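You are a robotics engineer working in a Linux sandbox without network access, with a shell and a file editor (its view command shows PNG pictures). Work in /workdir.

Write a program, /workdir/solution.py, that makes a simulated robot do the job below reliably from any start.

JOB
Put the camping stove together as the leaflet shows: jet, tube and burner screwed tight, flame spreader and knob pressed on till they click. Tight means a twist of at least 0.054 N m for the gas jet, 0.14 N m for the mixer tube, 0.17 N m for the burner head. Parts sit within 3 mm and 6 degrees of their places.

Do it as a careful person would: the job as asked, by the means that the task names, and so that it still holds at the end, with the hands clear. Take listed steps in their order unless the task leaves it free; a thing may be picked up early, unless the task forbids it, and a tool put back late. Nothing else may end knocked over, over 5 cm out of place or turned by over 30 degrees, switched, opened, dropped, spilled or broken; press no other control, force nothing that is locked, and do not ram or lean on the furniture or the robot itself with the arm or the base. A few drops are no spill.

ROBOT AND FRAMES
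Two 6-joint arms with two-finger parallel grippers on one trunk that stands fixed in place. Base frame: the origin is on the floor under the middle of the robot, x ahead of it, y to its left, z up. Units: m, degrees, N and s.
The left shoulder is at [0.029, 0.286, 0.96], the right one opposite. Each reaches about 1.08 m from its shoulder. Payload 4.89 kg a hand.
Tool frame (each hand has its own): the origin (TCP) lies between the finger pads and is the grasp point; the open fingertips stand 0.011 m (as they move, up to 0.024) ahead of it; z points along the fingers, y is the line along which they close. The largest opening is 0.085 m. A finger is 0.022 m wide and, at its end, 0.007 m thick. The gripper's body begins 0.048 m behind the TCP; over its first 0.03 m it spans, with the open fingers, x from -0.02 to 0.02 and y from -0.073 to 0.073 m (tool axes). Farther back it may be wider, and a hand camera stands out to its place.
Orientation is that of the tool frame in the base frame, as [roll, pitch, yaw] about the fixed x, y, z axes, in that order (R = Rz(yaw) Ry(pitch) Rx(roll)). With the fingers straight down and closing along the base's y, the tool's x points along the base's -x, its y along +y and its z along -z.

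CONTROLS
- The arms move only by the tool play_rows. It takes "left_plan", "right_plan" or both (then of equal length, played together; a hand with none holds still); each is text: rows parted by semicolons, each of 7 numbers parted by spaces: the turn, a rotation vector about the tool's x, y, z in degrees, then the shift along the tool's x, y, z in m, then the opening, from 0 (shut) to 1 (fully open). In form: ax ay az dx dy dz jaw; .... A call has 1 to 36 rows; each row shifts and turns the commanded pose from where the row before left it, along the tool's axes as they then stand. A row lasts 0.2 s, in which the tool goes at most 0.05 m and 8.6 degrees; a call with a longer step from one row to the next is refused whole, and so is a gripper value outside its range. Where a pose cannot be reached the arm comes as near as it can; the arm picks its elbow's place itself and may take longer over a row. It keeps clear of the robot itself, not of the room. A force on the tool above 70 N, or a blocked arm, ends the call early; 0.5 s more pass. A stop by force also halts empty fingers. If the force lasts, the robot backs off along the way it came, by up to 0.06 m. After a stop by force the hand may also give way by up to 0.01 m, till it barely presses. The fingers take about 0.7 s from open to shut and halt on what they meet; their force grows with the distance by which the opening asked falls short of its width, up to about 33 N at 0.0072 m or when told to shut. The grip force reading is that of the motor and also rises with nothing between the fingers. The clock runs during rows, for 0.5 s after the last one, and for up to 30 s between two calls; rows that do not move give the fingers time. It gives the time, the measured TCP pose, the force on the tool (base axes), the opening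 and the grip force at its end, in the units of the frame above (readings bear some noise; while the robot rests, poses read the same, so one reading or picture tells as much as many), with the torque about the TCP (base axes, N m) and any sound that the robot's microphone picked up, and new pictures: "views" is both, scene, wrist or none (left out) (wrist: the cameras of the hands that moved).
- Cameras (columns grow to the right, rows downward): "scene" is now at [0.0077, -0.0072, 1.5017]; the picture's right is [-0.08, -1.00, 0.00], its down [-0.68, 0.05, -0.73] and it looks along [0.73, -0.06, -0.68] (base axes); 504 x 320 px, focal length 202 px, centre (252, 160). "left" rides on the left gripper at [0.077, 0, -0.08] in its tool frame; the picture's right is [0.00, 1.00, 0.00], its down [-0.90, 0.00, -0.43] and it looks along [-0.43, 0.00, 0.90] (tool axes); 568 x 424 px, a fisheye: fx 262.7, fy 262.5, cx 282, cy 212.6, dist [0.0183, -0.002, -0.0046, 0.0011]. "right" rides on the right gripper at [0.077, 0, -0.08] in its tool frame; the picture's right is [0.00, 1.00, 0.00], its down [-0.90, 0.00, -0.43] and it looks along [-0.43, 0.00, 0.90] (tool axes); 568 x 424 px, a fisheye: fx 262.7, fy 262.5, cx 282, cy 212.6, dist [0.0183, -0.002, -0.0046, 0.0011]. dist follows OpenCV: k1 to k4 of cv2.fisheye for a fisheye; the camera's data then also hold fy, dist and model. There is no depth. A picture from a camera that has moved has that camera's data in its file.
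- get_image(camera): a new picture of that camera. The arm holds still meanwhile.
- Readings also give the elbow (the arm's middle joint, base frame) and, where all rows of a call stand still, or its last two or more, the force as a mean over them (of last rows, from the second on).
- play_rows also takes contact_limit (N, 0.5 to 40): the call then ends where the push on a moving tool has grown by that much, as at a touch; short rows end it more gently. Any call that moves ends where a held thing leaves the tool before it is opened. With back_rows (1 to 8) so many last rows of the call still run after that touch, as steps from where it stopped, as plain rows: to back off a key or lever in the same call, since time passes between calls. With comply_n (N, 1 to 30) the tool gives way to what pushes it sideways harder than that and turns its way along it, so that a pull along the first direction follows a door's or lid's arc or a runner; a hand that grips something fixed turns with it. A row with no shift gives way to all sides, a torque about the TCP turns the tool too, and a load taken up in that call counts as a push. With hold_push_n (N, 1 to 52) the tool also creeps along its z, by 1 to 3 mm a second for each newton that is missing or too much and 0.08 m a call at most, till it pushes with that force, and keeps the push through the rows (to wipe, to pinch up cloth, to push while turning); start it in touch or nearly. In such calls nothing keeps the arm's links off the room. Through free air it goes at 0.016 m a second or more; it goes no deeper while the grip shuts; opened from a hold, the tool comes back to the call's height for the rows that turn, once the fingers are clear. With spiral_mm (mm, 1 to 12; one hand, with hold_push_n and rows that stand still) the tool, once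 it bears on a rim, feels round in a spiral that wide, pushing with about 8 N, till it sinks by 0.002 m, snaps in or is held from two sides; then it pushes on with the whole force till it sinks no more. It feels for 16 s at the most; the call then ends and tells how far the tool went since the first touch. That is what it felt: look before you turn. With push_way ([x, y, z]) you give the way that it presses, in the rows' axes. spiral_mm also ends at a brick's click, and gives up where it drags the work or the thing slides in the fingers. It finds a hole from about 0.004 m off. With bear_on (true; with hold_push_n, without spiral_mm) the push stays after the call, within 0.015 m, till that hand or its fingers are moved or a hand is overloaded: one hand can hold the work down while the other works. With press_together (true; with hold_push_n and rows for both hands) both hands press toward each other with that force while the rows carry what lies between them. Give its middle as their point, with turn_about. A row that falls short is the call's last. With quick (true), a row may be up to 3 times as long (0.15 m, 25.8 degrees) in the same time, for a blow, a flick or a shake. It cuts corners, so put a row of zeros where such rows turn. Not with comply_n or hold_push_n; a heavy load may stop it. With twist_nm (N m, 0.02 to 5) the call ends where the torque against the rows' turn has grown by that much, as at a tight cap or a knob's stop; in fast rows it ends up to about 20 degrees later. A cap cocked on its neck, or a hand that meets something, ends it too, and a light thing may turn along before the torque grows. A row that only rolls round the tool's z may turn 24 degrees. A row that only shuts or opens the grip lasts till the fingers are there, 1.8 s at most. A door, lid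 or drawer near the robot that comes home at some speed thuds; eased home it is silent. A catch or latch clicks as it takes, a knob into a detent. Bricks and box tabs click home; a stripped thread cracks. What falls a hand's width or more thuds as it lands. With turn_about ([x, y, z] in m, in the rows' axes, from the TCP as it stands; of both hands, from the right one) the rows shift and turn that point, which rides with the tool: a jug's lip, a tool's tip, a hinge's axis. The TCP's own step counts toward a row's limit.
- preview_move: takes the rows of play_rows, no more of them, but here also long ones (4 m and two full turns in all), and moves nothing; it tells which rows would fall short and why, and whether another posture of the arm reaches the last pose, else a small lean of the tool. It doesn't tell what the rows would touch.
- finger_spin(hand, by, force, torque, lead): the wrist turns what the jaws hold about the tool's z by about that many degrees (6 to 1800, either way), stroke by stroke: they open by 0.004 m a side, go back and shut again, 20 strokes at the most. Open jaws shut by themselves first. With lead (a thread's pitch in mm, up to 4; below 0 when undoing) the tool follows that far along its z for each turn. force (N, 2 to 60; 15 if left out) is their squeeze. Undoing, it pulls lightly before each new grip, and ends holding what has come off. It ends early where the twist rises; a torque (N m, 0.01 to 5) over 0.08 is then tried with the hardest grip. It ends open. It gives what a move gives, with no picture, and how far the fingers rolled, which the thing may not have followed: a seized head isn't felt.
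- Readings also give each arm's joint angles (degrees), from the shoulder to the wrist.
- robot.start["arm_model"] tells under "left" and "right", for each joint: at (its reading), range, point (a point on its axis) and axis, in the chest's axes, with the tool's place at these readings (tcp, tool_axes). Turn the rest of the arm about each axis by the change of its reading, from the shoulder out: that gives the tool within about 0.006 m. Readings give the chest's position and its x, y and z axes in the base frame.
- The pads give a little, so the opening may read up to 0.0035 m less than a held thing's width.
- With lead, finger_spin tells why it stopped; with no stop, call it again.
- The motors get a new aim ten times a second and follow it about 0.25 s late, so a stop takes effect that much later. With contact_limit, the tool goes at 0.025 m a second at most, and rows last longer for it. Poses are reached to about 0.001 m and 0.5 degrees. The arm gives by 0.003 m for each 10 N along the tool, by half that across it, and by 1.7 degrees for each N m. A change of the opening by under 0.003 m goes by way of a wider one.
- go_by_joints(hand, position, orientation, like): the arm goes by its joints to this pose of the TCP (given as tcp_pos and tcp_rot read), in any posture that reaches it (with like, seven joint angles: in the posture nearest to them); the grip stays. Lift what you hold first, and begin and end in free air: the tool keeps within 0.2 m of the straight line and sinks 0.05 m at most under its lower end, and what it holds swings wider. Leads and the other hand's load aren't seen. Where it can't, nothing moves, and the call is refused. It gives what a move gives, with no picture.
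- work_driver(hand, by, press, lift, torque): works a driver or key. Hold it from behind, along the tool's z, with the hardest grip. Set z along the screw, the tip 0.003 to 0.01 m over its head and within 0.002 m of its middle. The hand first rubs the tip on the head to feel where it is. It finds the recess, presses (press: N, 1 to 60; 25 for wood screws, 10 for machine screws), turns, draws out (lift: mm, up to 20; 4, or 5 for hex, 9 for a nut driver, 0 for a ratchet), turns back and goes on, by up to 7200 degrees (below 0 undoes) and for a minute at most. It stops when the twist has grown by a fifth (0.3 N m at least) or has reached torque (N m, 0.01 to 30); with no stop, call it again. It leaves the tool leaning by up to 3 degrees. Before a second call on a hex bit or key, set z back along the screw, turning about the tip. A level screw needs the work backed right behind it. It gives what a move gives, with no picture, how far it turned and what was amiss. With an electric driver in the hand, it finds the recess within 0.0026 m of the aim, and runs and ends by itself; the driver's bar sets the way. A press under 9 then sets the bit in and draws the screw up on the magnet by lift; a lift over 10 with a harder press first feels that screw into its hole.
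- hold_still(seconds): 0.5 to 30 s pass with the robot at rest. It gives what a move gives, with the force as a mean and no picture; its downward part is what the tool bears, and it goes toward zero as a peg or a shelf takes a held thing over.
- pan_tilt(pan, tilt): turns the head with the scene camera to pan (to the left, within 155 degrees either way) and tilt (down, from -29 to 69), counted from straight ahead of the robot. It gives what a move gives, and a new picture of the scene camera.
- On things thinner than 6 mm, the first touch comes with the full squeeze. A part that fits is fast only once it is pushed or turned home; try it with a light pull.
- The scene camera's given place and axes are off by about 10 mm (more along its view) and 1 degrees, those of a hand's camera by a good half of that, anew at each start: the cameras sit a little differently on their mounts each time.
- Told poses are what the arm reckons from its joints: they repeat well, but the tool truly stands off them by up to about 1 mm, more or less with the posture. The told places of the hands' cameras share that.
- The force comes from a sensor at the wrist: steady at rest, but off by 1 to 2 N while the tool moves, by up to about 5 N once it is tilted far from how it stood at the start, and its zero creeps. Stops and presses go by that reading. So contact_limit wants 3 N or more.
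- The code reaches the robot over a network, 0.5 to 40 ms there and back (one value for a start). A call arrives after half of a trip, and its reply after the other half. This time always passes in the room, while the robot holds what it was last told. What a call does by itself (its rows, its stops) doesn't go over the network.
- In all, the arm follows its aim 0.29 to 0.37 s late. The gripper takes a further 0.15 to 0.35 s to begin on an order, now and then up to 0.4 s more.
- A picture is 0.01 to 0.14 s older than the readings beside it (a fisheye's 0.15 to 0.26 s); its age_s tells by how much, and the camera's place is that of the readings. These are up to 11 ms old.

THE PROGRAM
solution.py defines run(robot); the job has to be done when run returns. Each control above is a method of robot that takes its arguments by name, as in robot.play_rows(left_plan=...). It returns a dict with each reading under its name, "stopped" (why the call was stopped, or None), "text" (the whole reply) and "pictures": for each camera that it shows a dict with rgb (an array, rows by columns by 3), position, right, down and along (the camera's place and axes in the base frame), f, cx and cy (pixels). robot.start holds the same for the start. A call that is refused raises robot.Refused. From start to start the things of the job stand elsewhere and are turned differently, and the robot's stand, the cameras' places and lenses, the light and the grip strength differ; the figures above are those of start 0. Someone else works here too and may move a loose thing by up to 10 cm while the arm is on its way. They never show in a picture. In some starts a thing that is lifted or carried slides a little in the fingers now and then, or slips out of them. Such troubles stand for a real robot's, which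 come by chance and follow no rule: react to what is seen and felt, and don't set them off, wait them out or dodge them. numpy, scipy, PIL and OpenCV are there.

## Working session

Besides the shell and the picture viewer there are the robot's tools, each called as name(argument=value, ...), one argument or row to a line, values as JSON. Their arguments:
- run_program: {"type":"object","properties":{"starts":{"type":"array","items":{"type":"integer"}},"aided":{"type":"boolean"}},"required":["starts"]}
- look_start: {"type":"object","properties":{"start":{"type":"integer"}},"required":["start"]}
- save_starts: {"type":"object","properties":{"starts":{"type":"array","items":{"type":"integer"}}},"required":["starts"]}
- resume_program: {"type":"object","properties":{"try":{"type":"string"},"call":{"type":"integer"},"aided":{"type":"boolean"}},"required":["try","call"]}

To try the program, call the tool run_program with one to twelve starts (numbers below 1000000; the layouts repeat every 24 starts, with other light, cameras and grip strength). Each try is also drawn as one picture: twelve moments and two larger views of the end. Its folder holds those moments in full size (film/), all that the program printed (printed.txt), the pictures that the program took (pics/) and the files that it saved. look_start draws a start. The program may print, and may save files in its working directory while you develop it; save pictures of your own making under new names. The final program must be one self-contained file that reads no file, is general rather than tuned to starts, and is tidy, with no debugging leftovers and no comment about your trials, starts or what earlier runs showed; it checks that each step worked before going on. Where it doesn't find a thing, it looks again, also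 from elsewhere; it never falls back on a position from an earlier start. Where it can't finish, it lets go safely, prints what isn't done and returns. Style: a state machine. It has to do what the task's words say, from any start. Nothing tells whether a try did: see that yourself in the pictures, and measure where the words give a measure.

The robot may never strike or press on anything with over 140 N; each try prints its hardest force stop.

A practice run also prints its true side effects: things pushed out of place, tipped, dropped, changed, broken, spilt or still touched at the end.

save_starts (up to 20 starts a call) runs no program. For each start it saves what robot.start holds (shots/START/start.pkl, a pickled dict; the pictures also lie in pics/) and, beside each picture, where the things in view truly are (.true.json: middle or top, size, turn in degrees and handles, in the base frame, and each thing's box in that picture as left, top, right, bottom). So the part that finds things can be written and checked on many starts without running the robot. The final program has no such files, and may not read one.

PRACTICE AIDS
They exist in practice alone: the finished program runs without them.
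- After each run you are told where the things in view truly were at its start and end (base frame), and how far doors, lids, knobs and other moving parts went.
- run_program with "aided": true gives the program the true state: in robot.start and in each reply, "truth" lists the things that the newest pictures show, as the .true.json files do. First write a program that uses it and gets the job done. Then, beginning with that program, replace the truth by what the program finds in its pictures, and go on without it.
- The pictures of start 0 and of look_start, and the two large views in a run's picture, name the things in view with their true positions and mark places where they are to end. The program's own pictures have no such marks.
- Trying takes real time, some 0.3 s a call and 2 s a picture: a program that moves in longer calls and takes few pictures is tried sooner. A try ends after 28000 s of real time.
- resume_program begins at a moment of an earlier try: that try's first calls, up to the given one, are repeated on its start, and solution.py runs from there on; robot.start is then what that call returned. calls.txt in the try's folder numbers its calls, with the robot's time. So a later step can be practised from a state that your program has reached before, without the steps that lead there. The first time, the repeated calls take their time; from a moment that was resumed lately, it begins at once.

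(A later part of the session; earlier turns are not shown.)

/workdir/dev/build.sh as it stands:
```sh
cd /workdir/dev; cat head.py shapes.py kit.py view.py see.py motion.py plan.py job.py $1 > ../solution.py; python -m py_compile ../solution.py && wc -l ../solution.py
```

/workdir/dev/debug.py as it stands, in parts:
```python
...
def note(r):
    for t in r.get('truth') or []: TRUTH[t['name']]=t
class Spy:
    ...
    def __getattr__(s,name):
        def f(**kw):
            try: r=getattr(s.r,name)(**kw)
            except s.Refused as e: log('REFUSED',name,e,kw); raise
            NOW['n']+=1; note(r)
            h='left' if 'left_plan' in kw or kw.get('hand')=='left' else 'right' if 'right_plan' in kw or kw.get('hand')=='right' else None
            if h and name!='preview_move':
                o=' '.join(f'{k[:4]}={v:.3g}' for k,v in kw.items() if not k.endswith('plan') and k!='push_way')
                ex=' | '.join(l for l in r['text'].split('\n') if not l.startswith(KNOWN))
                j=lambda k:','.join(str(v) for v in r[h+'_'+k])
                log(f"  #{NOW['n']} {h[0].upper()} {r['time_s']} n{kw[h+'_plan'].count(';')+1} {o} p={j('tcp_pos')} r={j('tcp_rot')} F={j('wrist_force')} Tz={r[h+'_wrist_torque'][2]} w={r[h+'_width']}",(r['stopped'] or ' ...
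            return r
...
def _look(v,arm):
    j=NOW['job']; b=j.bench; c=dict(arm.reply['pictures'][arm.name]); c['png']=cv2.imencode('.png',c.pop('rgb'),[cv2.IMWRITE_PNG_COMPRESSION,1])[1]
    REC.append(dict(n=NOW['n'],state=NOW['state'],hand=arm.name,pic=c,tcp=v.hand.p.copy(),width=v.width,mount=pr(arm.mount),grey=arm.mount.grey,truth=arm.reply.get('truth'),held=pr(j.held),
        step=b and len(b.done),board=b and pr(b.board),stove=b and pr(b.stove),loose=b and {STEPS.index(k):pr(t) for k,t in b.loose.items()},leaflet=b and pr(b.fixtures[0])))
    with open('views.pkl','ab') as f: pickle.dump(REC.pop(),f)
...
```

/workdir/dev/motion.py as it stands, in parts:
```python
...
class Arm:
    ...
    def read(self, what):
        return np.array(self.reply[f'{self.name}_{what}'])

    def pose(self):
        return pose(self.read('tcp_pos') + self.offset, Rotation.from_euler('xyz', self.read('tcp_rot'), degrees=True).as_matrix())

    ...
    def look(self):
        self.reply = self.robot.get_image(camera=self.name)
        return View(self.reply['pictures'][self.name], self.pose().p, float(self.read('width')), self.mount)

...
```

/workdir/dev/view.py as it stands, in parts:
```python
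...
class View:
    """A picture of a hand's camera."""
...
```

```bash
cd /workdir/dev; cat job.py
```

```text
# ---------------------------------------------------------------- the job

STATIONS = ((0.80, 0.27), (0.80, 0.09)), ((0.68, 0.33), (0.68, 0.12)), ((0.87, 0.36), (0.84, 0.16))
STATION_HEIGHT = 0.945
PECKS = [np.zeros(3)] + [radius * MM * heading(way) for radius, count in ((0.9, 4), (1.7, 8), (2.6, 8))
                         for way in (0, 180, 90, 270, 45, 225, 135, 315)[:count]]
MOST_SETBACKS, MOST_MOVES = 7, 12


class Job:
    """The state machine: each state is a method that returns the next one."""

    def __init__(self, robot):
        self.troubles = Trouble, robot.Refused
        self.arms = [Arm(robot, 'left'), Arm(robot, 'right')]
        self.arm = self.arms[0]     # the arm at work
        self.bench = None
        self.move = None            # the move under way
        self.held = None            # the part in the hand, in the tool's frame
        self.fast = False           # whether the part of this step is tight or has clicked
        self.setbacks = self.moves = self.sweeps = 0

    def run(self):
        state = self.begin
        while state:
            try:
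                state = state()
            except self.troubles as trouble:
                print(f'{state.__name__}: {trouble}')
                self.setbacks += 1
                state = None if state == self.finish else self.finish if self.setbacks > MOST_SETBACKS + 1 else self.recover
        undone = [step.part.name for step in STEPS if not self.bench or step not in self.bench.done]
        print('Not done: ' + ', '.join(undone) if undone else 'The stove is put together.')

    @property
    def step(self):
        return STEPS[len(self.bench.done)]

    # ---- states

    def begin(self):
        for arm in self.arms:
            arm.move(arm.home)
        return self.survey

    def survey(self):
        """Looks over the whole table for the stove and the loose parts."""
        views = []
        for arm in self.arms:
            self.take_turn(arm)
            for (x, y), way in zip(STATIONS[self.sweeps % len(STATIONS)], (1, -1)):
                self.go(arm.posed(np.array([x, y * arm.sign - 0.03, STATION_HEIGHT]), -UP, -120 * way), FULL_OPENING)
                views += arm.look_round((-120 * way, 0, 120 * way))
        self.sweeps += 1
        self.bench = self.bench or first_sight(views, self.arms)
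        self.bench.find_stove(views)
        self.bench.find_parts(views)
        return self.choose

    def choose(self):
        """Takes up the next step and picks the arm that looks at its part."""
        if len(self.bench.done) == len(STEPS):
            return self.finish
        if self.step not in self.bench.loose:
            raise Trouble(f'the {self.step.part.name} is not to be seen')
        self.move = self.plan(roughly=True)
        place = self.bench.loose[self.step].p
        self.take_turn(self.move.arm if self.move else min(self.arms, key=lambda arm: np.linalg.norm(arm.shoulder - place)))
        return self.inspect

    def inspect(self):
        """Looks closely at the part and plans its move."""
        self.moves += 1
        if self.moves > MOST_MOVES:
            raise Trouble(f'no headway with the {self.step.part.name}')
        if not self.bench.refit(self.step, self.look_at(self.bench.loose[self.step]), doubt=self.setbacks):
            raise Trouble(f'the {self.step.part.name} is no longer where it was')
        self.move = self.plan()
        if not self.move:
            raise Trouble(f'no way to take the {self.step.part.name}')
        if self.move.arm is not self.arm:
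            self.take_turn(self.move.arm)
            return self.inspect
        return self.pick

    def pick(self):
        """Takes the part and lifts it."""
        pick, arm = self.move.pick, self.arm
        self.go(hover(pick.at), pick.opening, rest=3)
        if not self.bench.still_there(pick.thing, arm.look()):
            return self.inspect
        self.take(pick)
        drift = arm.pose().see(pick.at)
        self.held = pick.at.see(pick.thing).moved(drift.p * (1, 0, 1), turn_of(drift.R) * (0, 1, 0), np.zeros(3))
        arm.move(hover(arm.aim), step=0.008)
        self.check_grip(pick.thing.shape)
        return self.insert if self.move.socket else self.set_down

    def set_down(self):
        """Leaves the part where it can be taken anew."""
        self.put(self.move.put)
        self.bench.loose[self.step] = self.move.put.thing
        return self.choose

    def insert(self):
        """Sets the part on its place on the stove, trying round about where it doesn't go on at once."""
        socket, stove = self.move.socket, self.bench.stove
        put = self.peck(socket, lambda: self.line_up(socket, stove.see(self.move.put.at)))
        self.let_go(put, (socket.rim - socket.loose) * MM)
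        self.bench.loose[self.step] = put.thing
        self.fast = 'snap' in self.arm.heard
        return self.check if socket is self.step else self.choose

    def check(self):
        """Looks whether the part is on its place, and sees to it that it is fast."""
        step = self.step
        views = self.look_at(self.bench.loose[step])
        self.bench.refit_stove(views)
        if not self.bench.is_seated(step, views):
            raise Trouble(f'the {step.part.name} is not on its place')
        if not self.fast and (step.twist or step.clicks):
            return self.screw if step.twist else self.press
        self.bench.mark_done(step)
        self.fast, self.setbacks, self.moves = False, 0, 0
        return self.choose

    def screw(self):
        """Runs the part down its thread stroke by stroke, and tightens it."""
        step, bench = self.step, self.bench
        strokes = plan_strokes(bench.stove.carry(step.place(step.seat)), self.arms, bench.terrain(step), self.arm)
        if not strokes:
            raise Trouble(f'no way to turn the {step.part.name}')
        arm, start, stroke = strokes
        if arm is not self.arm:
            self.take_turn(arm)
            return self.check
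        centre, left_over = start.thing.p, (step.loose - step.seat) * MM
        self.go(hover(start.at), start.opening)
        for turned in range(0, THREAD_TURN + 720, stroke):
            at = start.at.moved(left_over * max(1 - turned / THREAD_TURN, 0) * UP)
            self.take(Stop(start.thing, at, start.opening))
            if self.stroke(step, centre, stroke):
                self.fast = True
                self.let_go(start, 0, pressed=3 * MM)
                return self.check
            arm.release(start.opening, 1.5 * MM)
            arm.swing(arm.roll(at) - arm.roll(arm.aim), centre)
        raise Trouble(f'the {step.part.name} does not get tight')

    def press(self):
        """Takes hold of the part again and pushes it home."""
        step, bench = self.step, self.bench
        thing = bench.stove.carry(step.place(step.loose))
        move = plan_move(thing, [thing], self.arms, bench.terrain(step), self.arm)
        if not move:
            raise Trouble(f'no way to press the {step.part.name}')
        self.take_turn(move.arm)
        self.go(hover(move.pick.at), move.pick.opening)
        self.take(move.pick)
        for push in (8, 16, 28):
            self.arm.follow([], rest=6, **self.arm.pushing(push))
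            self.fast = 'snap' in self.arm.heard
            if self.fast:
                break
        self.let_go(move.pick, 0, pressed=push * 0.3 * MM)
        if not self.fast:
            raise Trouble(f'the {step.part.name} does not click')
        return self.check

    def recover(self):
        """Gets the hand empty and clear, then starts afresh from what is to be seen."""
        arm = self.arm
        arm.aim = arm.pose()
        holding, width = self.held, float(arm.read('width'))
        if holding and arm.holds(holding.shape) and self.setbacks <= MOST_SETBACKS:
            arm.move(hover(arm.aim, 0.5), step=0.008)
            self.put(self.move.pick)
        elif self.bench:
            self.let_go(Stop(None, arm.aim, min(width + 0.008, FULL_OPENING)), 0.02)
        return self.finish if self.setbacks >= MOST_SETBACKS else self.survey

    def finish(self):
        self.go(self.arm.home, FULL_OPENING)

    # ---- what the states are made of

    def take_turn(self, arm):
        """Sends the other arm out of the way."""
        if arm is not self.arm:
            self.go(self.arm.home, FULL_OPENING)
            self.arm = arm

    def go(self, goal, opening=None, rest=1):
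        """Takes the tool to a pose, over all that is in the way."""
        arm = self.arm
        if not self.bench:
            arm.opening = opening
            arm.move(goal, rest=rest)
        elif self.held:
            arm.follow(route(arm, goal, self.bench.terrain(self.step), self.held.shape.width, self.held, step=0.022), rest)
            self.check_grip(self.held.shape)
        else:
            poses = route(arm, goal, self.bench.terrain(), max(opening, arm.opening))
            arm.follow(poses, rest, opening=opening)

    def look_at(self, thing):
        """Pictures of a thing from three sides."""
        arm = self.arm
        rolls = np.array([-120, 0, 120]) * (1 if arm.roll(arm.aim) < 0 else -1)
        at = viewpoint(arm, thing.middle, self.bench.terrain())
        if not at:
            raise Trouble(f'no view of the {thing.shape.name}')
        self.go(arm.posed(at.p, at.axis, rolls[0]), FULL_OPENING)
        return arm.look_round(rolls)

    def plan(self, roughly=False):
        """The next move of this step's part: onto the stove, or else to where it can be taken better."""
        bench, step = self.bench, self.step
        if step.part is SUPPORT:
            return plan_support(bench, step, self.arms, self.arm, choose=roughly)
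        thing, goal, terrain = bench.loose[step], bench.stove.carry(step.place(step.loose)), bench.terrain(step)
        move = plan_move(thing, [goal], self.arms, terrain, self.arm)
        if move:
            move.socket = step
        if roughly or move and move.cost < FAIR_COST:
            return move
        return plan_set_down(thing, goal, self.arms, terrain, self.arm, move.cost if move else np.inf) or move

    def take(self, stop):
        """Lowers the open fingers round a part and shuts them."""
        arm, part = self.arm, stop.thing.shape
        if np.linalg.norm(arm.aim.p - stop.at.p) > HOVER / 2:
            arm.settle(hover(stop.at, 0.8))
            arm.feel(arm.aim.moved(stop.at.p - hover(stop.at, 0.8).p), force=7)
        else:
            arm.settle(stop.at)
        if np.linalg.norm(arm.pose().p - stop.at.p) > 2.5 * MM:
            raise Trouble(f'something is in the way at the {part.name}')
        arm.grip(max(part.width - part.squeeze, 0))
        arm.heard = ''
        self.check_grip(part)

    def check_grip(self, part):
        if not self.arm.holds(part):
            raise Trouble(f'the {part.name} is not in the hand')

    def holding_at(self, put, rise):
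        """The tool's pose that has the held part a height over its goal."""
        part = put.at.carry(self.held)
        turn = np.degrees(np.cross(part.axis, put.thing.axis))
        return put.at.moved(put.thing.p - part.p + rise * UP, turn, part.p)

    def lower(self, put, rise, offset=0):
        """Lowers the held part onto its goal; gives the height at which it touches and the push on it."""
        arm = self.arm
        arm.settle(self.holding_at(put, rise).moved(offset), self.held.p)
        idle = arm.read('wrist_force')
        arm.feel(arm.aim.moved(-(rise + 4 * MM) * UP))
        self.check_grip(self.held.shape)
        return arm.pose().carry(self.held).p[2] - put.thing.p[2], arm.read('wrist_force') - idle

    def put(self, stop):
        """Sets the held part down on the table, or a support in its holder."""
        self.go(self.holding_at(stop, HOVER))
        if self.held.shape is SUPPORT:
            self.peck(STEPS[-1], lambda: stop)
        elif self.lower(stop, 0.02)[0] > 8 * MM:
            raise Trouble(f'something is under the {self.held.shape.name}')
        self.let_go(stop, 0)

    def line_up(self, socket, planned):
        """Brings the held part over the stove and looks where both are; gives the place to put it."""
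        arm, bench = self.arm, self.bench

        def put():
            return Stop(bench.stove.carry(socket.place(socket.loose)), bench.stove.carry(planned), self.move.put.opening)

        over = self.holding_at(put(), (socket.rim - socket.loose + 12) * MM)
        views = []
        for at in (other_side(arm, over, self.held, bench.terrain(self.step)), over):
            self.go(at, rest=3)
            views.append(arm.look())
        self.held = in_hand(self.held, views)
        for view in views:
            view.mask(view.hand.carry(self.held))
        bench.refit_stove(views)
        return put()

    def peck(self, socket, aim):
        """Lowers the held part till it goes in. Where it sticks it is tried again the way it was pushed, or round about."""
        rise, highest = (socket.rim - socket.loose + 3) * MM, (socket.stuck - socket.loose - 0.7) * MM
        offsets, offset, pushed = list(PECKS), None, False
        for count in range(len(PECKS) + 8):
            if count % 6 == 0:
                put = aim()
            offset = offset + 0.6 * MM * unit(push * (1, 1, 0)) if pushed else offsets.pop(0)
            height, push = self.lower(put, rise, offset)
            if height < highest - 2.5 * MM:
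                return put
            highest, pushed = max(highest, height), np.hypot(*push[:2]) > 1.2 and count % 6 < 5
            self.arm.move(self.arm.aim.moved((rise - height) * UP), step=0.01, rest=0)
            if not offsets:
                break
        raise Trouble(f'the {self.held.shape.name} does not go in')

    def let_go(self, stop, clear, pressed=MM):
        """Opens the fingers and draws them up, past a height over the place."""
        arm, self.held = self.arm, None
        arm.release(stop.opening, pressed)
        arm.move(hover(arm.aim, max(1, clear / HOVER + 0.3)), step=0.012)

    def stroke(self, step, centre, degrees):
        """Turns the gripped part: fast till it bears, then bit by bit. Tells whether it is tight."""
        arm = self.arm
        idle, end = arm.twist(centre), arm.roll(arm.aim) + degrees
        while end - arm.roll(arm.aim) > 4:
            if not arm.swing(end - arm.roll(arm.aim), centre, twist_nm=min(step.twist / 2, 0.08), **arm.pushing(4)):
                break
            for count in range(int((end - arm.roll(arm.aim)) / 3)):
                arm.swing(3, centre, rest=2, **arm.pushing(4 + 50 * step.twist))
                if arm.twist(centre) - idle > step.twist:
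                    return True
                if count > 7 and arm.twist(centre) - idle < step.twist / 2:
                    break
        return False


def run(robot):
    Job(robot).run()
```

```bash
cd /workdir/dev; python - <<'E'
import re
s=open('motion.py').read()
s=s.replace("""        self.reply = self.robot.get_image(camera=self.name)
        return View(self.reply['pictures'][self.name], self.pose().p, float(self.read('width')), self.mount)""","""        picture = self.robot.get_image(camera=self.name)['pictures'][self.name]
        return View(picture, self.pose().p, float(self.read('width')), self.mount)""")
open('motion.py','w').write(s)
s=open('debug.py').read()
s=s.replace("NOW['n']+=1; note(r)","NOW['n']+=1; note(r); NOW['last']=r")
s=s.replace("dict(arm.reply['pictures'][arm.name])","dict(NOW['last']['pictures'][arm.name])").replace("truth=arm.reply.get('truth')","truth=NOW['last'].get('truth')")
open('debug.py','w').write(s)
E
sh build.sh debug.py; cat l.sh; cat lib.py; cat tp.py; cat t9.py
```

```text
1730 ../solution.py
d=$(ls -d runs/* | tail -1)
grep -v '^play_rows \[.*stop= $' $d/log.txt | sed 's/play_rows //; s/stop= *$//; s/, /,/g; s/left t=/L /; s/right t=/R /; s/ (left hand)//; s/ (right hand)//; s/the force on the tool changed.*/TOUCH/'
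import pickle,glob,sys,time
for _f in 'head shapes kit view see motion'.split()+[f for f in ('plan','job') if glob.glob(f'/workdir/dev/{f}.py')]:
    exec(compile(open(f'/workdir/dev/{_f}.py').read(),_f+'.py','exec'))
import cam
from cam import mosaic
np.set_printoptions(precision=2,suppress=True,linewidth=220)
def load(s,cal=None,only=None):
    d=cam.data(s); mounts={h:Mount() for h in('left','right')}
    if cal:
        for h,(p,R) in pickle.load(open(f'/workdir/dev/ref/{cal}{s}.pkl','rb'))['mounts'].items(): mounts[h].p,mounts[h].R=p,R; mounts[h].grey=pickle.load(open(f'/workdir/dev/ref/a{s}.pkl','rb'))['grey'][h]
    V=[]
    for c in d['shots']:
        if only and c['tag'] not in only: continue
        v=View(c,c['tcp'][0],round(c['width'],3),mounts[c['hand']]); v.tag=c['tag']; v.truth={t['name']:t for t in c['truth']}; v.name=c['hand']; V.append(v)
    return V,mounts,d['truth']
def overlay(v,things,centre,size,px=300,held=False,draw=True):
    centre=v.hand.world(centre) if held else np.array(centre)
    d=unit(centre-v.eye); ex=unit(np.cross(d,v.hand.R[:,0]*-1)); ey=np.cross(d,ex); D=np.linalg.norm(centre-v.eye)
    g=(np.arange(px)+.5)/px*size-size/2
    P=centre+g[None,:,None]*ex+g[:,None,None]*ey
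    m=(cv2.remap(v.rgb,v.project(P).astype(np.float32),None,cv2.INTER_CUBIC)/v.mount.grey.mean())[:,:,::-1]
    m=np.ascontiguousarray(np.clip(np.maximum(m,0)**.75*140,0,255).astype(np.uint8))
    for t in things if draw else []:
        W=t.world(t.shape.edges(t.local(v.mount.p if held else v.eye),size/px*5)[0])
        if held: W=v.hand.world(W)
        q=W-v.eye; q=q*(D/(q@d))[:,None]
        for x,y in np.c_[q@ex,q@ey]/size*px+px/2: cv2.circle(m,(int(x),int(y)),0,(255,0,255),-1); m[int(y):int(y)+2,int(x):int(x)+1]=(255,0,255) if 0<x<px and 0<y<px else m[int(y):int(y)+2,int(x):int(x)+1]
    return m
class Dims:
    """accumulates edge residuals per model element"""
    def __init__(s): s.g={}
    def add(s,v,t,held=False,reach=2):
        eye=t.local(v.mount.p if held else v.eye); gap=1.5*np.linalg.norm(eye)/262; L=[]
        if isinstance(t.shape,Wire):
            P,Tn=t.shape.points,t.shape.tangents; cut=np.where((np.linalg.norm(np.diff(P,axis=0),axis=1)>1.3*np.median(np.linalg.norm(np.diff(P,axis=0),axis=1)))|(np.abs(np.diff(Tn,axis=0)).sum(1)>.01))[0]+1
            for p,tn in zip(np.split(P,cut),np.split(Tn,cut)):
                B=np.array([e for e in np.eye(3) if abs(e@tn[0])<.8][:2]); L.append((('line',tuple((p.mean(0)*1000).round(1)),'d'+''.join('xyz'[np.argmax(b)] for b in B)),p,tn,np.broadcast_to(B,(len(p),2,3))))
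        else:
            for k,so in enumerate(t.shape.solids):
                for p,tn in so.edges((eye/MM-so.at)@so.turn,gap/MM):
                    if isinstance(so,Spun):
                        rad=unit(p*[1,1,0]); B=np.stack([rad,0*rad+UP],1); r=np.hypot(p[:,0],p[:,1])
                        if np.ptp(p[:,2])<1e-6 and np.ptp(r)<1e-6 and len(p)>=8: key=(k,'circ',round(r[0],2),round(p[0,2],2))
                        else: key=(k,'sil',round(r.mean(),2),round(p[:,2].mean(),2))
                    else:
                        n1=unit(np.cross(tn[0],UP)) if abs(tn[0,2])<.5 else np.array([1.,0,0]); n2=UP if abs(tn[0,2])<.5 else np.array([0,1.,0])
                        n1=n1*np.sign(n1[np.argmax(np.abs(n1))]); B=np.broadcast_to([n1,n2],(len(p),2,3)); key=(k,'line',tuple(p.mean(0).round(1).tolist()),'d'+'xyz'[np.argmax(np.abs(n1))]+'xyz'[np.argmax(n2)])
                    L.append((key,(p@so.turn.T+so.at)*MM,tn@so.turn.T,B@so.turn.T))
        keys=[l[0] for l in L]; ids=np.concatenate([[i]*len(l[1]) for i,l in enumerate(L)]); P,Tn,B=[np.concatenate([l[j] for l in L]) for j in(1,2,3)]
        if not isinstance(t.shape,Wire):
            ok=~t.shape.hides(P,eye)&(np.abs(np.sum(unit(eye-P)*Tn,1))<.95); P,Tn,B,ids=P[ok],Tn[ok],B[ok],ids[ok]
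        R=v.hand.R@t.R if held else t.R; W=v.hand.world(t.world(P)) if held else t.world(P)
        off,cl,sl=v.find_edges(W,Tn@R.T,reach,v.frame if held else v.free,t.shape is MAT); seen=sample(v.frame if held else v.free,v.project(W))>.99
        J=np.einsum('nkj,nj->nk',B,sl@R)*MM
        for i in np.unique(ids[seen]): m=(ids==i)&seen; s.g.setdefault(keys[i],[]).append(np.c_[J[m],off[m],cl[m]])
    def show(s,least=100,merge=lambda k:k):
        G={}
        for k,a in s.g.items(): G.setdefault(merge(k),[]).extend(a)
        for k in sorted(G,key=str):
            a=np.vstack(G[k]); x=np.zeros(2)
            if len(a)<least: continue
            for _ in range(15):
                w=a[:,3]/(1+((a[:,2]-a[:,:2]@x)/.6)**2)**2; H=a[:,:2].T*w@a[:,:2]; x=np.linalg.solve(H+np.eye(2)*w.sum()*.004,a[:,:2].T@(w*a[:,2]))
            print(str(k).replace('np.float64',''),'n',len(a),'d',x,'q',round(w.mean(),2))
def cal(s,name): return pickle.load(open(f'/workdir/dev/ref/{name}{s}.pkl','rb'))
from lib import *
class R0: start=pickle.load(open('/workdir/shots/0/start.pkl','rb'))
def bench_of(s):
    d=pickle.load(open(f'/workdir/dev/ref/s{s}.pkl','rb')); b=Thing(MAT,*d['board'])
    bench=Bench(b,Thing(BASE,b.p+[.005,0,0],b.R),Thing(LEAFLET,*d['leaflet']))
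    for k,(p,R) in d['loose'].items():
        if k<9: bench.loose[STEPS[k]]=Thing(STEPS[k].part,p,R)
    t=bench.loose[STEPS[2]]
    if abs(t.axis[2])<.3: bench.loose[STEPS[2]]=resting(JET,np.append(t.middle[:2],ground(b,t.middle)),90,bearing(t.axis))
    if s in(6,23): t=bench.loose[STEPS[2]]; bench.loose[STEPS[2]]=resting(JET,np.append(t.middle[:2],ground(b,t.middle)))
    return bench
arms=[Arm(R0,h) for h in('left','right')]
def desc(m): return f"{m.arm.name[0]} c{m.cost:.1f} lean{angle_between(m.grasp.axis,-UP):.0f} t{angle_between(m.pick.at.axis,-UP):.0f}/{angle_between(m.put.at.axis,-UP):.0f}"
if __name__=='__main__':
  for s in map(int,sys.argv[1:]):
    bench=bench_of(s); print('==',s,bench.stove.p)
    for step in STEPS[:9]:
        t0=time.time(); line=f'  {step.part.name[-6:]}'; goal=bench.stove.carry(step.place(step.loose)); odd=False
        for k in range(4):
            th=bench.loose[step]; terrain=bench.terrain(step)
            if step.part in(WICK,COLLAR) and th.axis[2]<0: th=step.part.posed(th.middle,-th.axis)
            m=plan_move(th,[goal],arms,terrain)
            if m: line+=' DIRECT '+desc(m); odd|=m.cost>2.2; break
            odd=True
            if not step.part.round:
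                for nm,stand in [('holder',th.moved(turn=180*UP))]+[(f'slot{o.way}',bench.stove.carry(o.place(o.loose))) for o in STEPS[-2:]]:
                    a,b=plan_move(th,[stand],arms,terrain),plan_move(stand,[goal],arms,terrain)
                    line+=f' | {nm} '+(desc(a)+' > '+desc(b) if a and b else '-')
                break
            m=plan_set_down(th,goal,arms,terrain)
            if not m: line+=' NONE'; break
            line+=f' DOWN{angle_between(m.put.thing.axis,UP):.0f} '+desc(m); bench.loose[step]=m.put.thing
        if m and viewpoint(m.arm,th.middle,bench.terrain()) is None: line+=' NOVIEW'; odd=True
        if step.twist:
            p=plan_strokes(bench.stove.carry(step.place(step.seat)),arms,terrain)
            line+=f' | stroke {p[0].name[0]} lean{angle_between(p[1].at.axis,-UP):.0f} {p[2]}' if p else ' | NOSTROKE'; odd|=not p or p[2]<300
        bench.mark_done(step)
        if odd or time.time()-t0>4: print(line,f'{time.time()-t0:.0f}s',flush=True)
from lib import *
for s in map(int,sys.argv[1:]):
    V,mounts,T=load(s,'a',only=['survey']); B=cal(s,'a')['board']; b=Thing(MAT,(B['left'][0]+B['right'][0])/2,B['left'][1]); S=V; t0=time.time()
    for v in V: v.hand.p+=b.p-B[v.name][0]
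    bench=Bench(b,Thing(BASE,b.p+[.005,0,0],b.R),find_leaflet(S,b)); bench.find_parts(S); line=f'{s}'
    for step in STEPS[:9]:
        part=step.part; t=[v.truth[part.name] for v in S if part.name in v.truth][0]; c=np.array(t['centre']); th=bench.loose.get(step)
        if th is None: line+=f' {part.name[-4:]} NONE'; continue
        tilt=np.degrees(np.arccos(np.clip(abs(th.axis[2]) if part in(WICK,COLLAR) else th.axis[2],-1,1))); e=np.linalg.norm(th.middle-c)*1000
        line+=f" {part.name[-4:]} {th.value:.2f}"+(f" !!e{e:.1f} t{tilt:.0f}/{t['tilt']}" if e>3.5 or abs(tilt-t['tilt'])>35 else '')
    print(line,round(time.time()-t0),flush=True)
    pickle.dump(dict(board=(b.p,b.R),leaflet=(bench.fixtures[0].p,bench.fixtures[0].R),loose={STEPS.index(k):(t.p,t.R) for k,t in bench.loose.items()}),open(f'ref/s{s}.pkl','wb'))
```

run_program(
  starts=[19],
  aided=true,
)

```text
start 19: the program ran to its end; ended at 1196 s after 590 calls; force stops 0; side effects: none; picture: runs/019_start19/film.png
truly, at the start (base frame, m): pot support middle [0.882, -0.111, 0.805], turned 180.0 degrees; pot support middle [0.882, -0.163, 0.805], turned 180.0 degrees; pot support middle [0.882, -0.215, 0.805], turned 180.0 degrees; priming dish middle [0.886, 0.167, 0.755], turned -125.0 degrees; wick ring middle [0.64, -0.121, 0.745], turned -24.0 degrees; air collar middle [0.673, 0.147, 0.747], turned -22.0 degrees; wind guard middle [0.932, 0.279, 0.749], turned -47.0 degrees; gas jet middle [0.724, 0.175, 0.76], turned -13.0 degrees; mixer tube middle [0.701, 0.074, 0.774], turned 54.0 degrees; burner head middle [0.786, -0.122, 0.766], turned -132.0 degrees; flame spreader middle [0.821, -0.295, 0.751], turned 95.0 degrees; valve knob middle [0.736, -0.196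, 0.76], turned 81.0 degrees; stove base middle [0.824, 0.0, 0.77], turned -90.0 degrees; stove kit board middle [0.825, 0.0, 0.754], turned -90.0 degrees
truly, at the end (base frame, m): pot support middle [0.806, -0.039, 0.816], turned -120.0 degrees; pot support middle [0.808, 0.041, 0.816], turned 119.0 degrees; pot support middle [0.875, -0.002, 0.816], turned -1.0 degrees; priming dish middle [0.829, 0.0, 0.771], turned -143.0 degrees; wick ring middle [0.83, 0.001, 0.774], turned -8.0 degrees; air collar middle [0.829, 0.001, 0.791], turned -47.0 degrees; wind guard middle [0.829, 0.001, 0.822], turned -138.0 degrees; mixer tube middle [0.829, 0.001, 0.804], turned 56.0 degrees; burner head middle [0.829, 0.001, 0.83], turned -154.0 degrees; flame spreader middle [0.829, 0.001, 0.847], turned 119.0 degrees; valve knob middle [0.751, 0.001, 0.783], turned 73.0 degrees; door middle [0.2, -0.672, 0.999], turned to 0.0 degrees (shut 0.0, open 100.0)
truly, parts that move: door turns from 0 (shut) to 100 (open) degrees: 0 at the start, 0 to 0 on the way, 0 at the end
The stove is put together.
```

```bash
cd /workdir; ls runs | tail -3; ls runs/019_start19; grep -v '^  #' runs/019_start19/log.txt | cut -c1-230 | head -190
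```

```text
018_start16
018_start19
019_start19
calls.txt
film
film.png
log.txt
pics
printed.txt
solution.py
views.pkl
@begin #0  left
@survey #2  left
  stove [829.71  -0.52 750.45] yaw -0.0 share 0.33 ([0.824, 0.0, 0.77], -90.0)
  found [824.77   0.37 751.02] uard[932 279 748]t0 llar[672 147 746]t0 knob[ 735 -195  759]t0 ring[ 639 -120  744]t0 head[ 785 -121  765]t0 dish[886 167 755]t0 ader[ 820 -294  749]t0 tube[700  74 774]t0  jet[723 175 760]t0
  cpu 30
@choose #31 priming dish right
  plan rough left c0.3 tilt 0/0 roll -5/0 open 60/60 held [ 0.   0.  23.1] to 0
@inspect #32 priming dish left
  refit True [885.97 167.05 755.28] tilt 0 score 1.01 ([0.886, 0.167, 0.755], 0)
  plan left c0.0 tilt 0/0 roll -5/0 open 60/60 held [-0.  -0.  23.1] to 0
@pick #39 priming dish left
  still True 0.96 shown 1.00
@insert #48 priming dish left
  in hand [0. 0. 0.] [0. 0. 0.]
  stove [829.98   0.13 751.78] yaw -0.1 share 0.43 ([0.824, 0.0, 0.77], -90.0)
  LOWER priming dish offset [0. 0. 0.] miss [-0.36 -0.3  -0.  ] push [-0.3 -0.3  0.9]
@check #60 priming dish left
  stove [829.94   0.24 751.7 ] yaw -0.1 share 0.39 ([0.824, 0.0, 0.77], -90.0)
  seated True [[0.83, -0.001, 0.771], 0, [0.767, 0.776]]
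@choose #67 wick ring left
  plan rough left c0.5 tilt 0/0 roll -0/0 open 49/49 held [-0.    0.   25.75] to 0
@inspect #67 wick ring left
  refit True [ 639.52 -120.51  744.66] tilt 0 score 0.75 ([0.64, -0.121, 0.745], 0)
  plan left c0.5 tilt 0/0 roll 0/0 open 49/49 held [ 0.   -0.   25.75] to 0
@pick #74 wick ring left
  still True 0.84 shown 1.00
@insert #82 wick ring left
  in hand [0. 0. 0.] [0. 0. 0.]
  stove [830.03   0.15 751.8 ] yaw -0.1 share 0.43 ([0.824, 0.0, 0.77], -90.0)
  LOWER wick ring offset [0. 0. 0.] miss [-0.18  0.07 -1.94] push [-0.6  0.5  2.8]
@check #92 wick ring left
  stove [830.03   0.15 751.58] yaw -0.1 share 0.39 ([0.824, 0.0, 0.77], -90.0)
  seated True [[0.83, 0.0, 0.774], 0, [0.769, 0.779]]
@choose #99 gas jet left
  plan rough left c0.0 tilt 0/0 roll 4/0 open 25/25 held [-0.    0.   31.74] to 0
@inspect #99 gas jet left
  refit True [724.02 175.09 759.99] tilt 0 score 1.03 ([0.724, 0.175, 0.76], 0)
  plan left c0.0 tilt 0/0 roll 4/0 open 25/25 held [-0.    0.   31.74] to 0
@pick #106 gas jet left
  still True 1.07 shown 1.00
@insert #115 gas jet left
  in hand [0. 0. 0.] [0. 0. 0.]
  stove [829.87   0.05 751.63] yaw -0.1 share 0.40 ([0.824, 0.0, 0.77], -90.0)
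  LOWER gas jet offset [0. 0. 0.] miss [-0.11 -0.01 -0.59] push [ 0.4 -0.4  0.8]
@check #124 gas jet left
  stove [829.63  -0.   751.94] yaw -0.0 share 0.40 ([0.824, 0.0, 0.77], -90.0)
  seated True [[0.83, 0.0, 0.795], 0, [0.785, 0.804]]
@screw #131 gas jet left
  strokes ('left', 0, -150, np.int64(300), np.float64(0.0246))
@check #170 gas jet left
  stove [829.97   0.05 751.55] yaw 0.0 share 0.41 ([0.824, 0.0, 0.77], -90.0)
  seated True [[0.83, 0.0, 0.792], 0, [0.783, 0.802]]
@choose #177 mixer tube left
  plan rough left c0.0 tilt 0/0 roll -4/0 open 34/34 held [-0.    0.   40.47] to 0
@inspect #177 mixer tube left
  refit True [700.95  74.09 774.05] tilt 0 score 0.98 ([0.701, 0.074, 0.774], 0)
  plan left c0.0 tilt 0/0 roll 4/0 open 34/34 held [ 0.    0.   40.47] to 0
@pick #184 mixer tube left
  still True 0.81 shown 1.00
@insert #193 mixer tube left
  in hand [0. 0. 0.] [0. 0. 0.]
  stove [830.17   0.22 751.75] yaw 0.0 share 0.43 ([0.824, 0.0, 0.77], -90.0)
  LOWER mixer tube offset [0. 0. 0.] miss [-0.18  0.15 -0.75] push [ 0.1 -0.2  1.3]
@check #203 mixer tube left
  stove [830.     0.58 751.71] yaw -0.0 share 0.37 ([0.824, 0.0, 0.77], -90.0)
  seated True [[0.83, 0.0, 0.807], 0, [0.784, 0.83]]
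@screw #210 mixer tube left
  strokes ('left', 0, -150, np.int64(300), np.float64(0.034))
@check #252 mixer tube left
  stove [829.59   0.4  751.56] yaw -0.4 share 0.38 ([0.824, 0.0, 0.77], -90.0)
  seated True [[0.83, 0.0, 0.804], 0, [0.781, 0.827]]
@choose #259 air collar left
  plan rough left c0.0 tilt 0/0 roll 1/1 open 42/42 held [-0.    0.   26.95] to 0
@inspect #259 air collar left
  refit True [673.03 147.38 747.24] tilt 0 score 0.98 ([0.673, 0.147, 0.747], 0)
  plan left c0.0 tilt 0/0 roll -7/1 open 42/42 held [ 0.    0.   26.95] to 0
@pick #266 air collar left
  still True 0.91 shown 1.00
@insert #275 air collar left
  in hand [0. 0. 0.] [0. 0. 0.]
  stove [829.42   0.63 751.73] yaw -0.3 share 0.45 ([0.824, 0.0, 0.77], -90.0)
  LOWER air collar offset [0. 0. 0.] miss [-0.24 -0.12 27.01] push [ 0.  -0.2 -0.4]
  LOWER air collar offset [0.9 0.  0. ] miss [ 0.86  0.08 27.11] push [-0.6 -0.2  0.2]
  LOWER air collar offset [-0.9  0.   0. ] miss [-0.34  0.41 -0.19] push [0.3 0.3 1.3]
@check #293 air collar left
  stove [829.27   0.65 751.4 ] yaw -0.3 share 0.40 ([0.823, 0.0, 0.77], -90.0)
  seated True [[0.829, 0.001, 0.791], 0, [0.784, 0.798]]
@choose #300 wind guard left
  plan rough left c0.1 tilt 0/0 roll -65/0 open 69/69 held [ 0.    0.   27.48] to 0
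@inspect #300 wind guard left
  refit True [932.05 279.39 748.56] tilt 0 score 0.98 ([0.932, 0.279, 0.749], 0)
  plan left c0.1 tilt 0/0 roll -60/0 open 69/69 held [-0.   -0.   27.48] to 0
@pick #307 wind guard left
  still True 0.99 shown 1.00
@insert #316 wind guard left
  in hand [0. 0. 0.] [0. 0. 0.]
  stove [828.87   0.84 751.66] yaw -0.3 share 0.43 ([0.823, 0.0, 0.77], -90.0)
  LOWER wind guard offset [0. 0. 0.] miss [ 0.15  0.17 -2.1 ] push [-0.2  0.4  4.1]
@check #328 wind guard left
  stove [829.1    0.76 751.36] yaw -0.3 share 0.33 ([0.823, 0.0, 0.77], -90.0)
  seated True [[0.829, 0.001, 0.822], 0, [0.813, 0.831]]
@choose #335 burner head left
  plan rough left c0.2 tilt 0/0 roll 5/0 open 49/49 held [-0.   0.  40.2] to 0
@inspect #335 burner head left
  refit True [ 786.24 -122.04  765.68] tilt 0 score 1.01 ([0.786, -0.122, 0.766], 0)
  plan left c0.2 tilt 0/0 roll 2/0 open 49/49 held [ 0.   0.  40.2] to 0
@pick #342 burner head left
  still True 0.94 shown 1.00
@insert #351 burner head left
  in hand [0. 0. 0.] [0. 0. 0.]
  stove [829.04   0.73 751.71] yaw -0.3 share 0.44 ([0.823, 0.0, 0.77], -90.0)
  LOWER burner head offset [0. 0. 0.] miss [-0.1   0.02 -0.58] push [0.2 0.4 1.2]
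@check #361 burner head left
  stove [828.72   0.8  751.56] yaw -0.2 share 0.36 ([0.823, 0.001, 0.77], -90.0)
  seated True [[0.829, 0.001, 0.833], 0, [0.818, 0.848]]
@screw #368 burner head left
  strokes ('left', 0, -150, np.int64(300), np.float64(0.049))
@check #415 burner head left
  stove [829.13   0.57 751.63] yaw -0.6 share 0.37 ([0.823, 0.0, 0.77], -91.0)
  seated True [[0.829, 0.0, 0.83], 0, [0.815, 0.845]]
@choose #422 flame spreader left
  plan rough right c0.3 tilt 0/0 roll 2/0 open 42/42 held [-0.   -0.   35.62] to 0
@inspect #423 flame spreader right
  refit True [ 820.81 -294.86  750.17] tilt 0 score 1.11 ([0.821, -0.295, 0.751], 0)
  plan right c0.0 tilt 0/0 roll 3/0 open 42/42 held [ 0.    0.   35.62] to 0
@pick #430 flame spreader right
  still True 1.03 shown 1.00
@insert #436 flame spreader right
  in hand [0. 0. 0.] [0. 0. 0.]
  stove [828.93   0.89 750.71] yaw -0.4 share 0.30 ([0.823, 0.0, 0.77], -91.0)
  LOWER flame spreader offset [0. 0. 0.] miss [ 0.05 -0.25 -1.45] push [0.6 0.4 0.6]
@check #449 flame spreader right
  stove [828.85   0.62 750.24] yaw -0.7 share 0.29 ([0.823, 0.001, 0.77], -91.0)
  seated True [[0.829, 0.0, 0.847], 0, [0.836, 0.859]]
@choose #456 valve knob right
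  plan rough right c0.0 tilt 0/0 roll -19/3 open 37/37 held [-0.    0.   29.27] to 180
@inspect #456 valve knob right
  refit True [ 735.91 -195.7   758.79] tilt 0 score 0.92 ([0.736, -0.196, 0.76], 0)
  plan right c0.0 tilt 0/0 roll -19/3 open 37/37 held [-0.   -0.   29.27] to 180
@pick #463 valve knob right
  still True 0.90 shown 1.00
@insert #469 valve knob right
  in hand [0. 0. 0.] [0. 0. 0.]
  stove [828.77   0.83 750.68] yaw -0.8 share 0.31 ([0.823, 0.001, 0.77], -91.0)
  LOWER valve knob offset [0. 0. 0.] miss [ 0.16 -0.25 -1.64] push [0.4 0.1 1.4]
@check #479 valve knob right
  stove [829.14   1.09 750.23] yaw -0.7 share 0.28 ([0.823, 0.001, 0.77], -91.0)
  seated True [[0.751, 0.001, 0.783], 0, [0.774, 0.792]]
@choose #486 pot support right
  plan rough right c0.9 tilt 8/8 roll 5/-160 open 15/15 held [-13.5   -0.   111.68] to 0
@inspect #486 pot support right
  refit True [ 869.78 -213.62  805.02] tilt 0 score 0.30 ([0.882, -0.216, 0.805], 3)
  plan right c0.9 tilt 8/8 roll 5/-160 open 15/15 held [-13.5   -0.   111.68] to 0
@pick #493 pot support right
  still True 0.05 shown 1.00
@insert #502 pot support right
  in hand [0. 0. 0.] [0. 0. 0.]
  stove [828.84   0.62 750.94] yaw -0.7 share 0.34 ([0.823, 0.001, 0.77], -91.0)
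  LOWER pot support offset [0. 0. 0.] miss [0.06 0.16 0.09] push [ 0.3 -0.6  0.8]
@check #514 pot support right
  stove [828.69   0.66 750.71] yaw -0.6 share 0.31 ([0.823, 0.001, 0.77], -91.0)
  seated True [[0.875, -0.002, 0.816], 2, [0.762, 0.871]]
@choose #521 pot support right
  plan rough right c0.1 tilt 0/0 roll 9/84 open 15/15 held [  0.     0.   112.62] to 120
@inspect #521 pot support right
  refit True [ 869.78 -161.62  805.02] tilt 0 score 0.16 ([0.875, -0.002, 0.816], 2)
  plan right c0.1 tilt 0/0 roll 9/84 open 15/15 held [  0.     0.   112.62] to 120
@pick #528 pot support right
  still True 0.13 shown 1.00
@insert #537 pot support right
  in hand [0. 0. 0.] [0. 0. 0.]
  stove [828.39   0.74 750.55] yaw -0.7 share 0.32 ([0.823, 0.001, 0.77], -91.0)
  LOWER pot support offset [0. 0. 0.] miss [0.19 0.23 0.57] push [ 0.5 -0.9  0.9]
@check #547 pot support right
  stove [828.79   1.18 750.86] yaw -0.5 share 0.29 ([0.823, 0.001, 0.77], -91.0)
  seated True [[0.875, -0.002, 0.816], 2, [0.762, 0.871]]
@choose #554 pot support right
  plan rough right c0.1 tilt 0/0 roll 12/-42 open 15/15 held [  0.     0.   112.62] to 240
@inspect #554 pot support right
  refit True [ 869.78 -109.62  805.02] tilt 0 score 0.17 ([0.875, -0.002, 0.816], 2)
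  plan right c0.1 tilt 0/0 roll 12/-42 open 15/15 held [  0.     0.   112.62] to 240
@pick #561 pot support right
  still True 0.12 shown 1.00
@insert #570 pot support right
  in hand [0. 0. 0.] [0. 0. 0.]
  stove [828.65   0.84 750.56] yaw -0.3 share 0.35 ([0.823, 0.001, 0.77], -91.0)
  LOWER pot support offset [0. 0. 0.] miss [ 0.62 -0.13  0.46] push [ 0.7 -0.1  1. ]
@check #582 pot support right
  stove [828.53   0.92 750.62] yaw -0.4 share 0.30 ([0.823, 0.001, 0.77], -91.0)
  seated True [[0.875, -0.002, 0.816], 2, [0.762, 0.871]]
```

View /workdir/runs/019_start19/film.png

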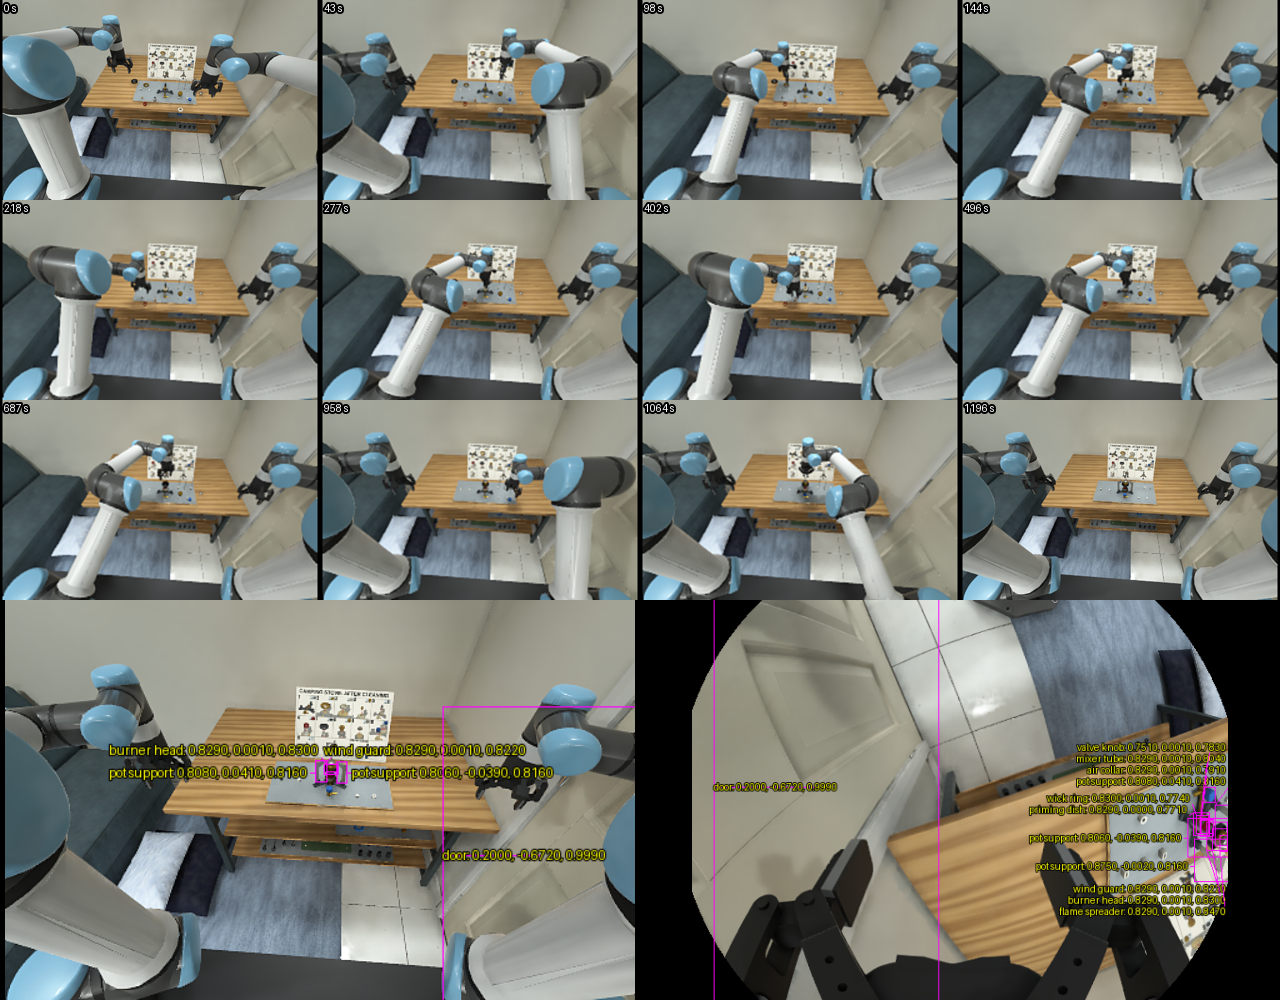

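```bash
cd /workdir; awk '/^@screw/{f=1} /^@check/{f=0} f' runs/019_start19/log.txt | cut -c1-170 | sed -n '1,42p'; tail -3 runs/019_start19/log.txt; du -sh runs/019_start19
```

```text
@screw #131 gas jet left
  strokes ('left', 0, -150, np.int64(300), np.float64(0.0246))
  #132 L 271.9 n8  p=0.8297,0.0001,0.8486 r=179.8,0.3,-50.2 F=0.2,-0.5,-0.5 Tz=0.04 w=0.0245  
  #133 L 273.2 n3  p=0.8296,0.0,0.8438 r=179.8,0.3,-50.2 F=0.3,-0.2,-0.3 Tz=0.03 w=0.0245  
  #134 L 275.2 n7 cont=7 p=0.8294,-0.0002,0.8165 r=179.7,0.3,-50.2 F=0.4,0.1,-0.6 Tz=0.03 w=0.0245  
  #135 L 276.7 n1  p=0.8295,-0.0002,0.8165 r=179.8,0.3,-50.2 F=0.6,0.5,-0.2 Tz=0.03 w=0.0136  
  #136 L 284.5 n36 twis=0.055 hold=4 p=0.8293,-0.0004,0.8157 r=-179.7,-0.1,10.1 F=-0.7,0.7,2.9 Tz=0.02 w=0.0136  
  #137 L 285.4 n1  p=0.8293,-0.0004,0.8157 r=-179.7,0.0,10.2 F=-0.1,0.1,2.1 Tz=0.01 w=0.0136  
  #138 L 286.4 n1  p=0.8293,-0.0002,0.8144 r=-179.7,0.0,10.2 F=0.4,0.2,-1.0 Tz=0.02 w=0.0245  
  #139 L 294.3 n36  p=0.8292,-0.0003,0.8146 r=179.9,0.0,-50.5 F=0.2,0.2,-0.7 Tz=0.02 w=0.0245  
  #140 L 295.6 n3  p=0.8292,-0.0004,0.8166 r=179.9,0.0,-50.7 F=0.3,0.2,-0.6 Tz=0.02 w=0.0245  
  #141 L 296.8 n3  p=0.8292,-0.0004,0.8166 r=179.9,0.0,-50.7 F=0.5,0.2,-0.7 Tz=0.01 w=0.0245  
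  #142 L 298.1 n3  p=0.8292,-0.0004,0.8166 r=179.9,0.0,-50.7 F=0.3,0.1,-0.6 Tz=0.02 w=0.0245  
  #143 L 299.3 n3  p=0.83,0.0002,0.8167 r=179.9,0.0,-50.7 F=0.2,0.1,-0.8 Tz=0.01 w=0.0245  
  #144 L 300.6 n1  p=0.8298,0.0,0.8169 r=179.9,0.0,-50.2 F=-0.9,-0.9,-0.5 Tz=0.01 w=0.0136  
  #145 L 309.2 n36 twis=0.055 hold=4 p=0.8297,0.0001,0.8161 r=179.8,0.1,9.5 F=-0.8,-1.9,4.7 Tz=0.02 w=0.0136  
  #146 L 310.1 n1  p=0.8297,0.0001,0.8161 r=179.8,0.1,9.5 F=0.1,-2.4,3.6 Tz=0.03 w=0.0136  
  #147 L 311.8 n1  p=0.8297,-0.0,0.8161 r=179.9,0.2,9.5 F=0.6,0.3,-0.7 Tz=0.02 w=0.0245  
  #148 L 319.6 n36  p=0.829,0.0009,0.8143 r=179.9,0.4,-49.7 F=0.5,0.2,-0.3 Tz=0.03 w=0.0245  
  #149 L 320.9 n3  p=0.83,-0.0,0.8163 r=180.0,-0.3,-49.7 F=0.3,0.0,-0.6 Tz=0.01 w=0.0245  
  #150 L 322.1 n3  p=0.8293,-0.0009,0.8163 r=180.0,-0.3,-49.7 F=0.4,0.0,-0.3 Tz=0.0 w=0.0245  
  #151 L 323.4 n3  p=0.8292,-0.0001,0.8164 r=180.0,-0.3,-49.7 F=0.7,0.3,-0.5 Tz=0.0 w=0.0245  
  #152 L 324.7 n3  p=0.8299,-0.0002,0.8156 r=180.0,-0.3,-49.7 F=0.3,0.1,-0.6 Tz=0.01 w=0.0245  
  #153 L 325.9 n1  p=0.8298,-0.0002,0.8157 r=180.0,-0.3,-50.2 F=0.3,-0.1,-0.4 Tz=-0.01 w=0.0136  
  #154 L 341.0 n36 twis=0.055 hold=4 p=0.8299,-0.0001,0.8148 r=179.6,-0.4,10.3 F=1.2,0.4,5.0 Tz=0.01 w=0.0136  
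  #155 L 341.8 n1  p=0.8298,-0.0001,0.8148 r=179.6,-0.5,10.2 F=3.3,-0.1,1.4 Tz=0.02 w=0.0136  
  #156 L 343.1 n1  p=0.829,0.0,0.8141 r=179.6,0.0,10.2 F=0.1,0.0,-0.5 Tz=0.01 w=0.0245  
  #157 L 350.9 n36  p=0.8298,0.0009,0.814 r=180.0,0.2,-50.1 F=0.3,-0.2,-0.7 Tz=0.02 w=0.0245  
  #158 L 352.2 n3  p=0.8297,0.0011,0.8151 r=180.0,0.2,-50.2 F=0.2,-0.2,-0.7 Tz=0.02 w=0.0245  
  #159 L 353.5 n3  p=0.8298,-0.0008,0.8159 r=180.0,0.2,-50.2 F=0.2,0.3,-0.8 Tz=0.02 w=0.0245  
  #160 L 354.7 n3  p=0.8297,-0.0,0.8158 r=180.0,0.2,-50.2 F=0.1,0.2,-0.4 Tz=0.02 w=0.0245  
  #161 L 356.2 n1  p=0.8299,0.0001,0.8149 r=180.0,0.2,-50.2 F=-0.2,0.2,-0.3 Tz=0.03 w=0.0136  
  #162 L 361.8 n36 twis=0.055 hold=4 p=0.8297,-0.0001,0.8139 r=179.9,0.0,111.3 F=-0.3,-0.1,-0.5 Tz=-0.06 w=0.0119 stopped in row 26 (left hand): the torque grew by the am
  #163 L 363.1 n3 hold=9.5 p=0.8297,-0.0001,0.8139 r=179.8,0.1,108.9 F=-3.0,1.4,11.4 Tz=0.07 w=0.0119  
  #164 L 364.3 n3 hold=9.5 p=0.8297,-0.0,0.8139 r=179.8,0.2,106.0 F=-2.8,0.9,9.5 Tz=0.07 w=0.0119  
  #165 L 365.6 n3 hold=9.5 p=0.8297,-0.0,0.8138 r=179.8,0.2,103.0 F=-2.0,0.9,8.0 Tz=0.1 w=0.0119  
  #166 L 366.8 n3 hold=9.5 p=0.8297,-0.0,0.8138 r=179.7,0.2,99.8 F=-2.9,1.0,9.8 Tz=0.1 w=0.0119  
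  #167 L 368.1 n3 hold=9.5 p=0.8298,-0.0,0.8137 r=179.7,0.3,97.1 F=-2.8,0.9,9.9 Tz=0.26 w=0.0119  
  #168 L 368.9 n1  p=0.8298,-0.0,0.8137 r=179.7,0.3,97.0 F=-1.2,0.0,3.9 Tz=0.25 w=0.0119  
  #169 L 370.6 n1  p=0.8298,-0.0,0.8137 r=179.8,0.3,97.2 F=0.2,-0.6,-0.2 Tz=0.02 w=0.0248  
  #170 L 372.1 n4  p=0.8297,-0.0002,0.8461 r=179.7,0.3,96.7 F=0.3,-0.1,-0.5 Tz=0.01 w=0.0248  
@screw #210 mixer tube left
@finish #589  right
  #590 R 1195.7 n21  p=0.5207,-0.4498,0.9998 r=-179.9,0.0,159.5 F=0.5,-0.8,1.0 Tz=0.0 w=0.0853  
END 590 calls 1256 s real 94 cpu
93M	runs/019_start19
```

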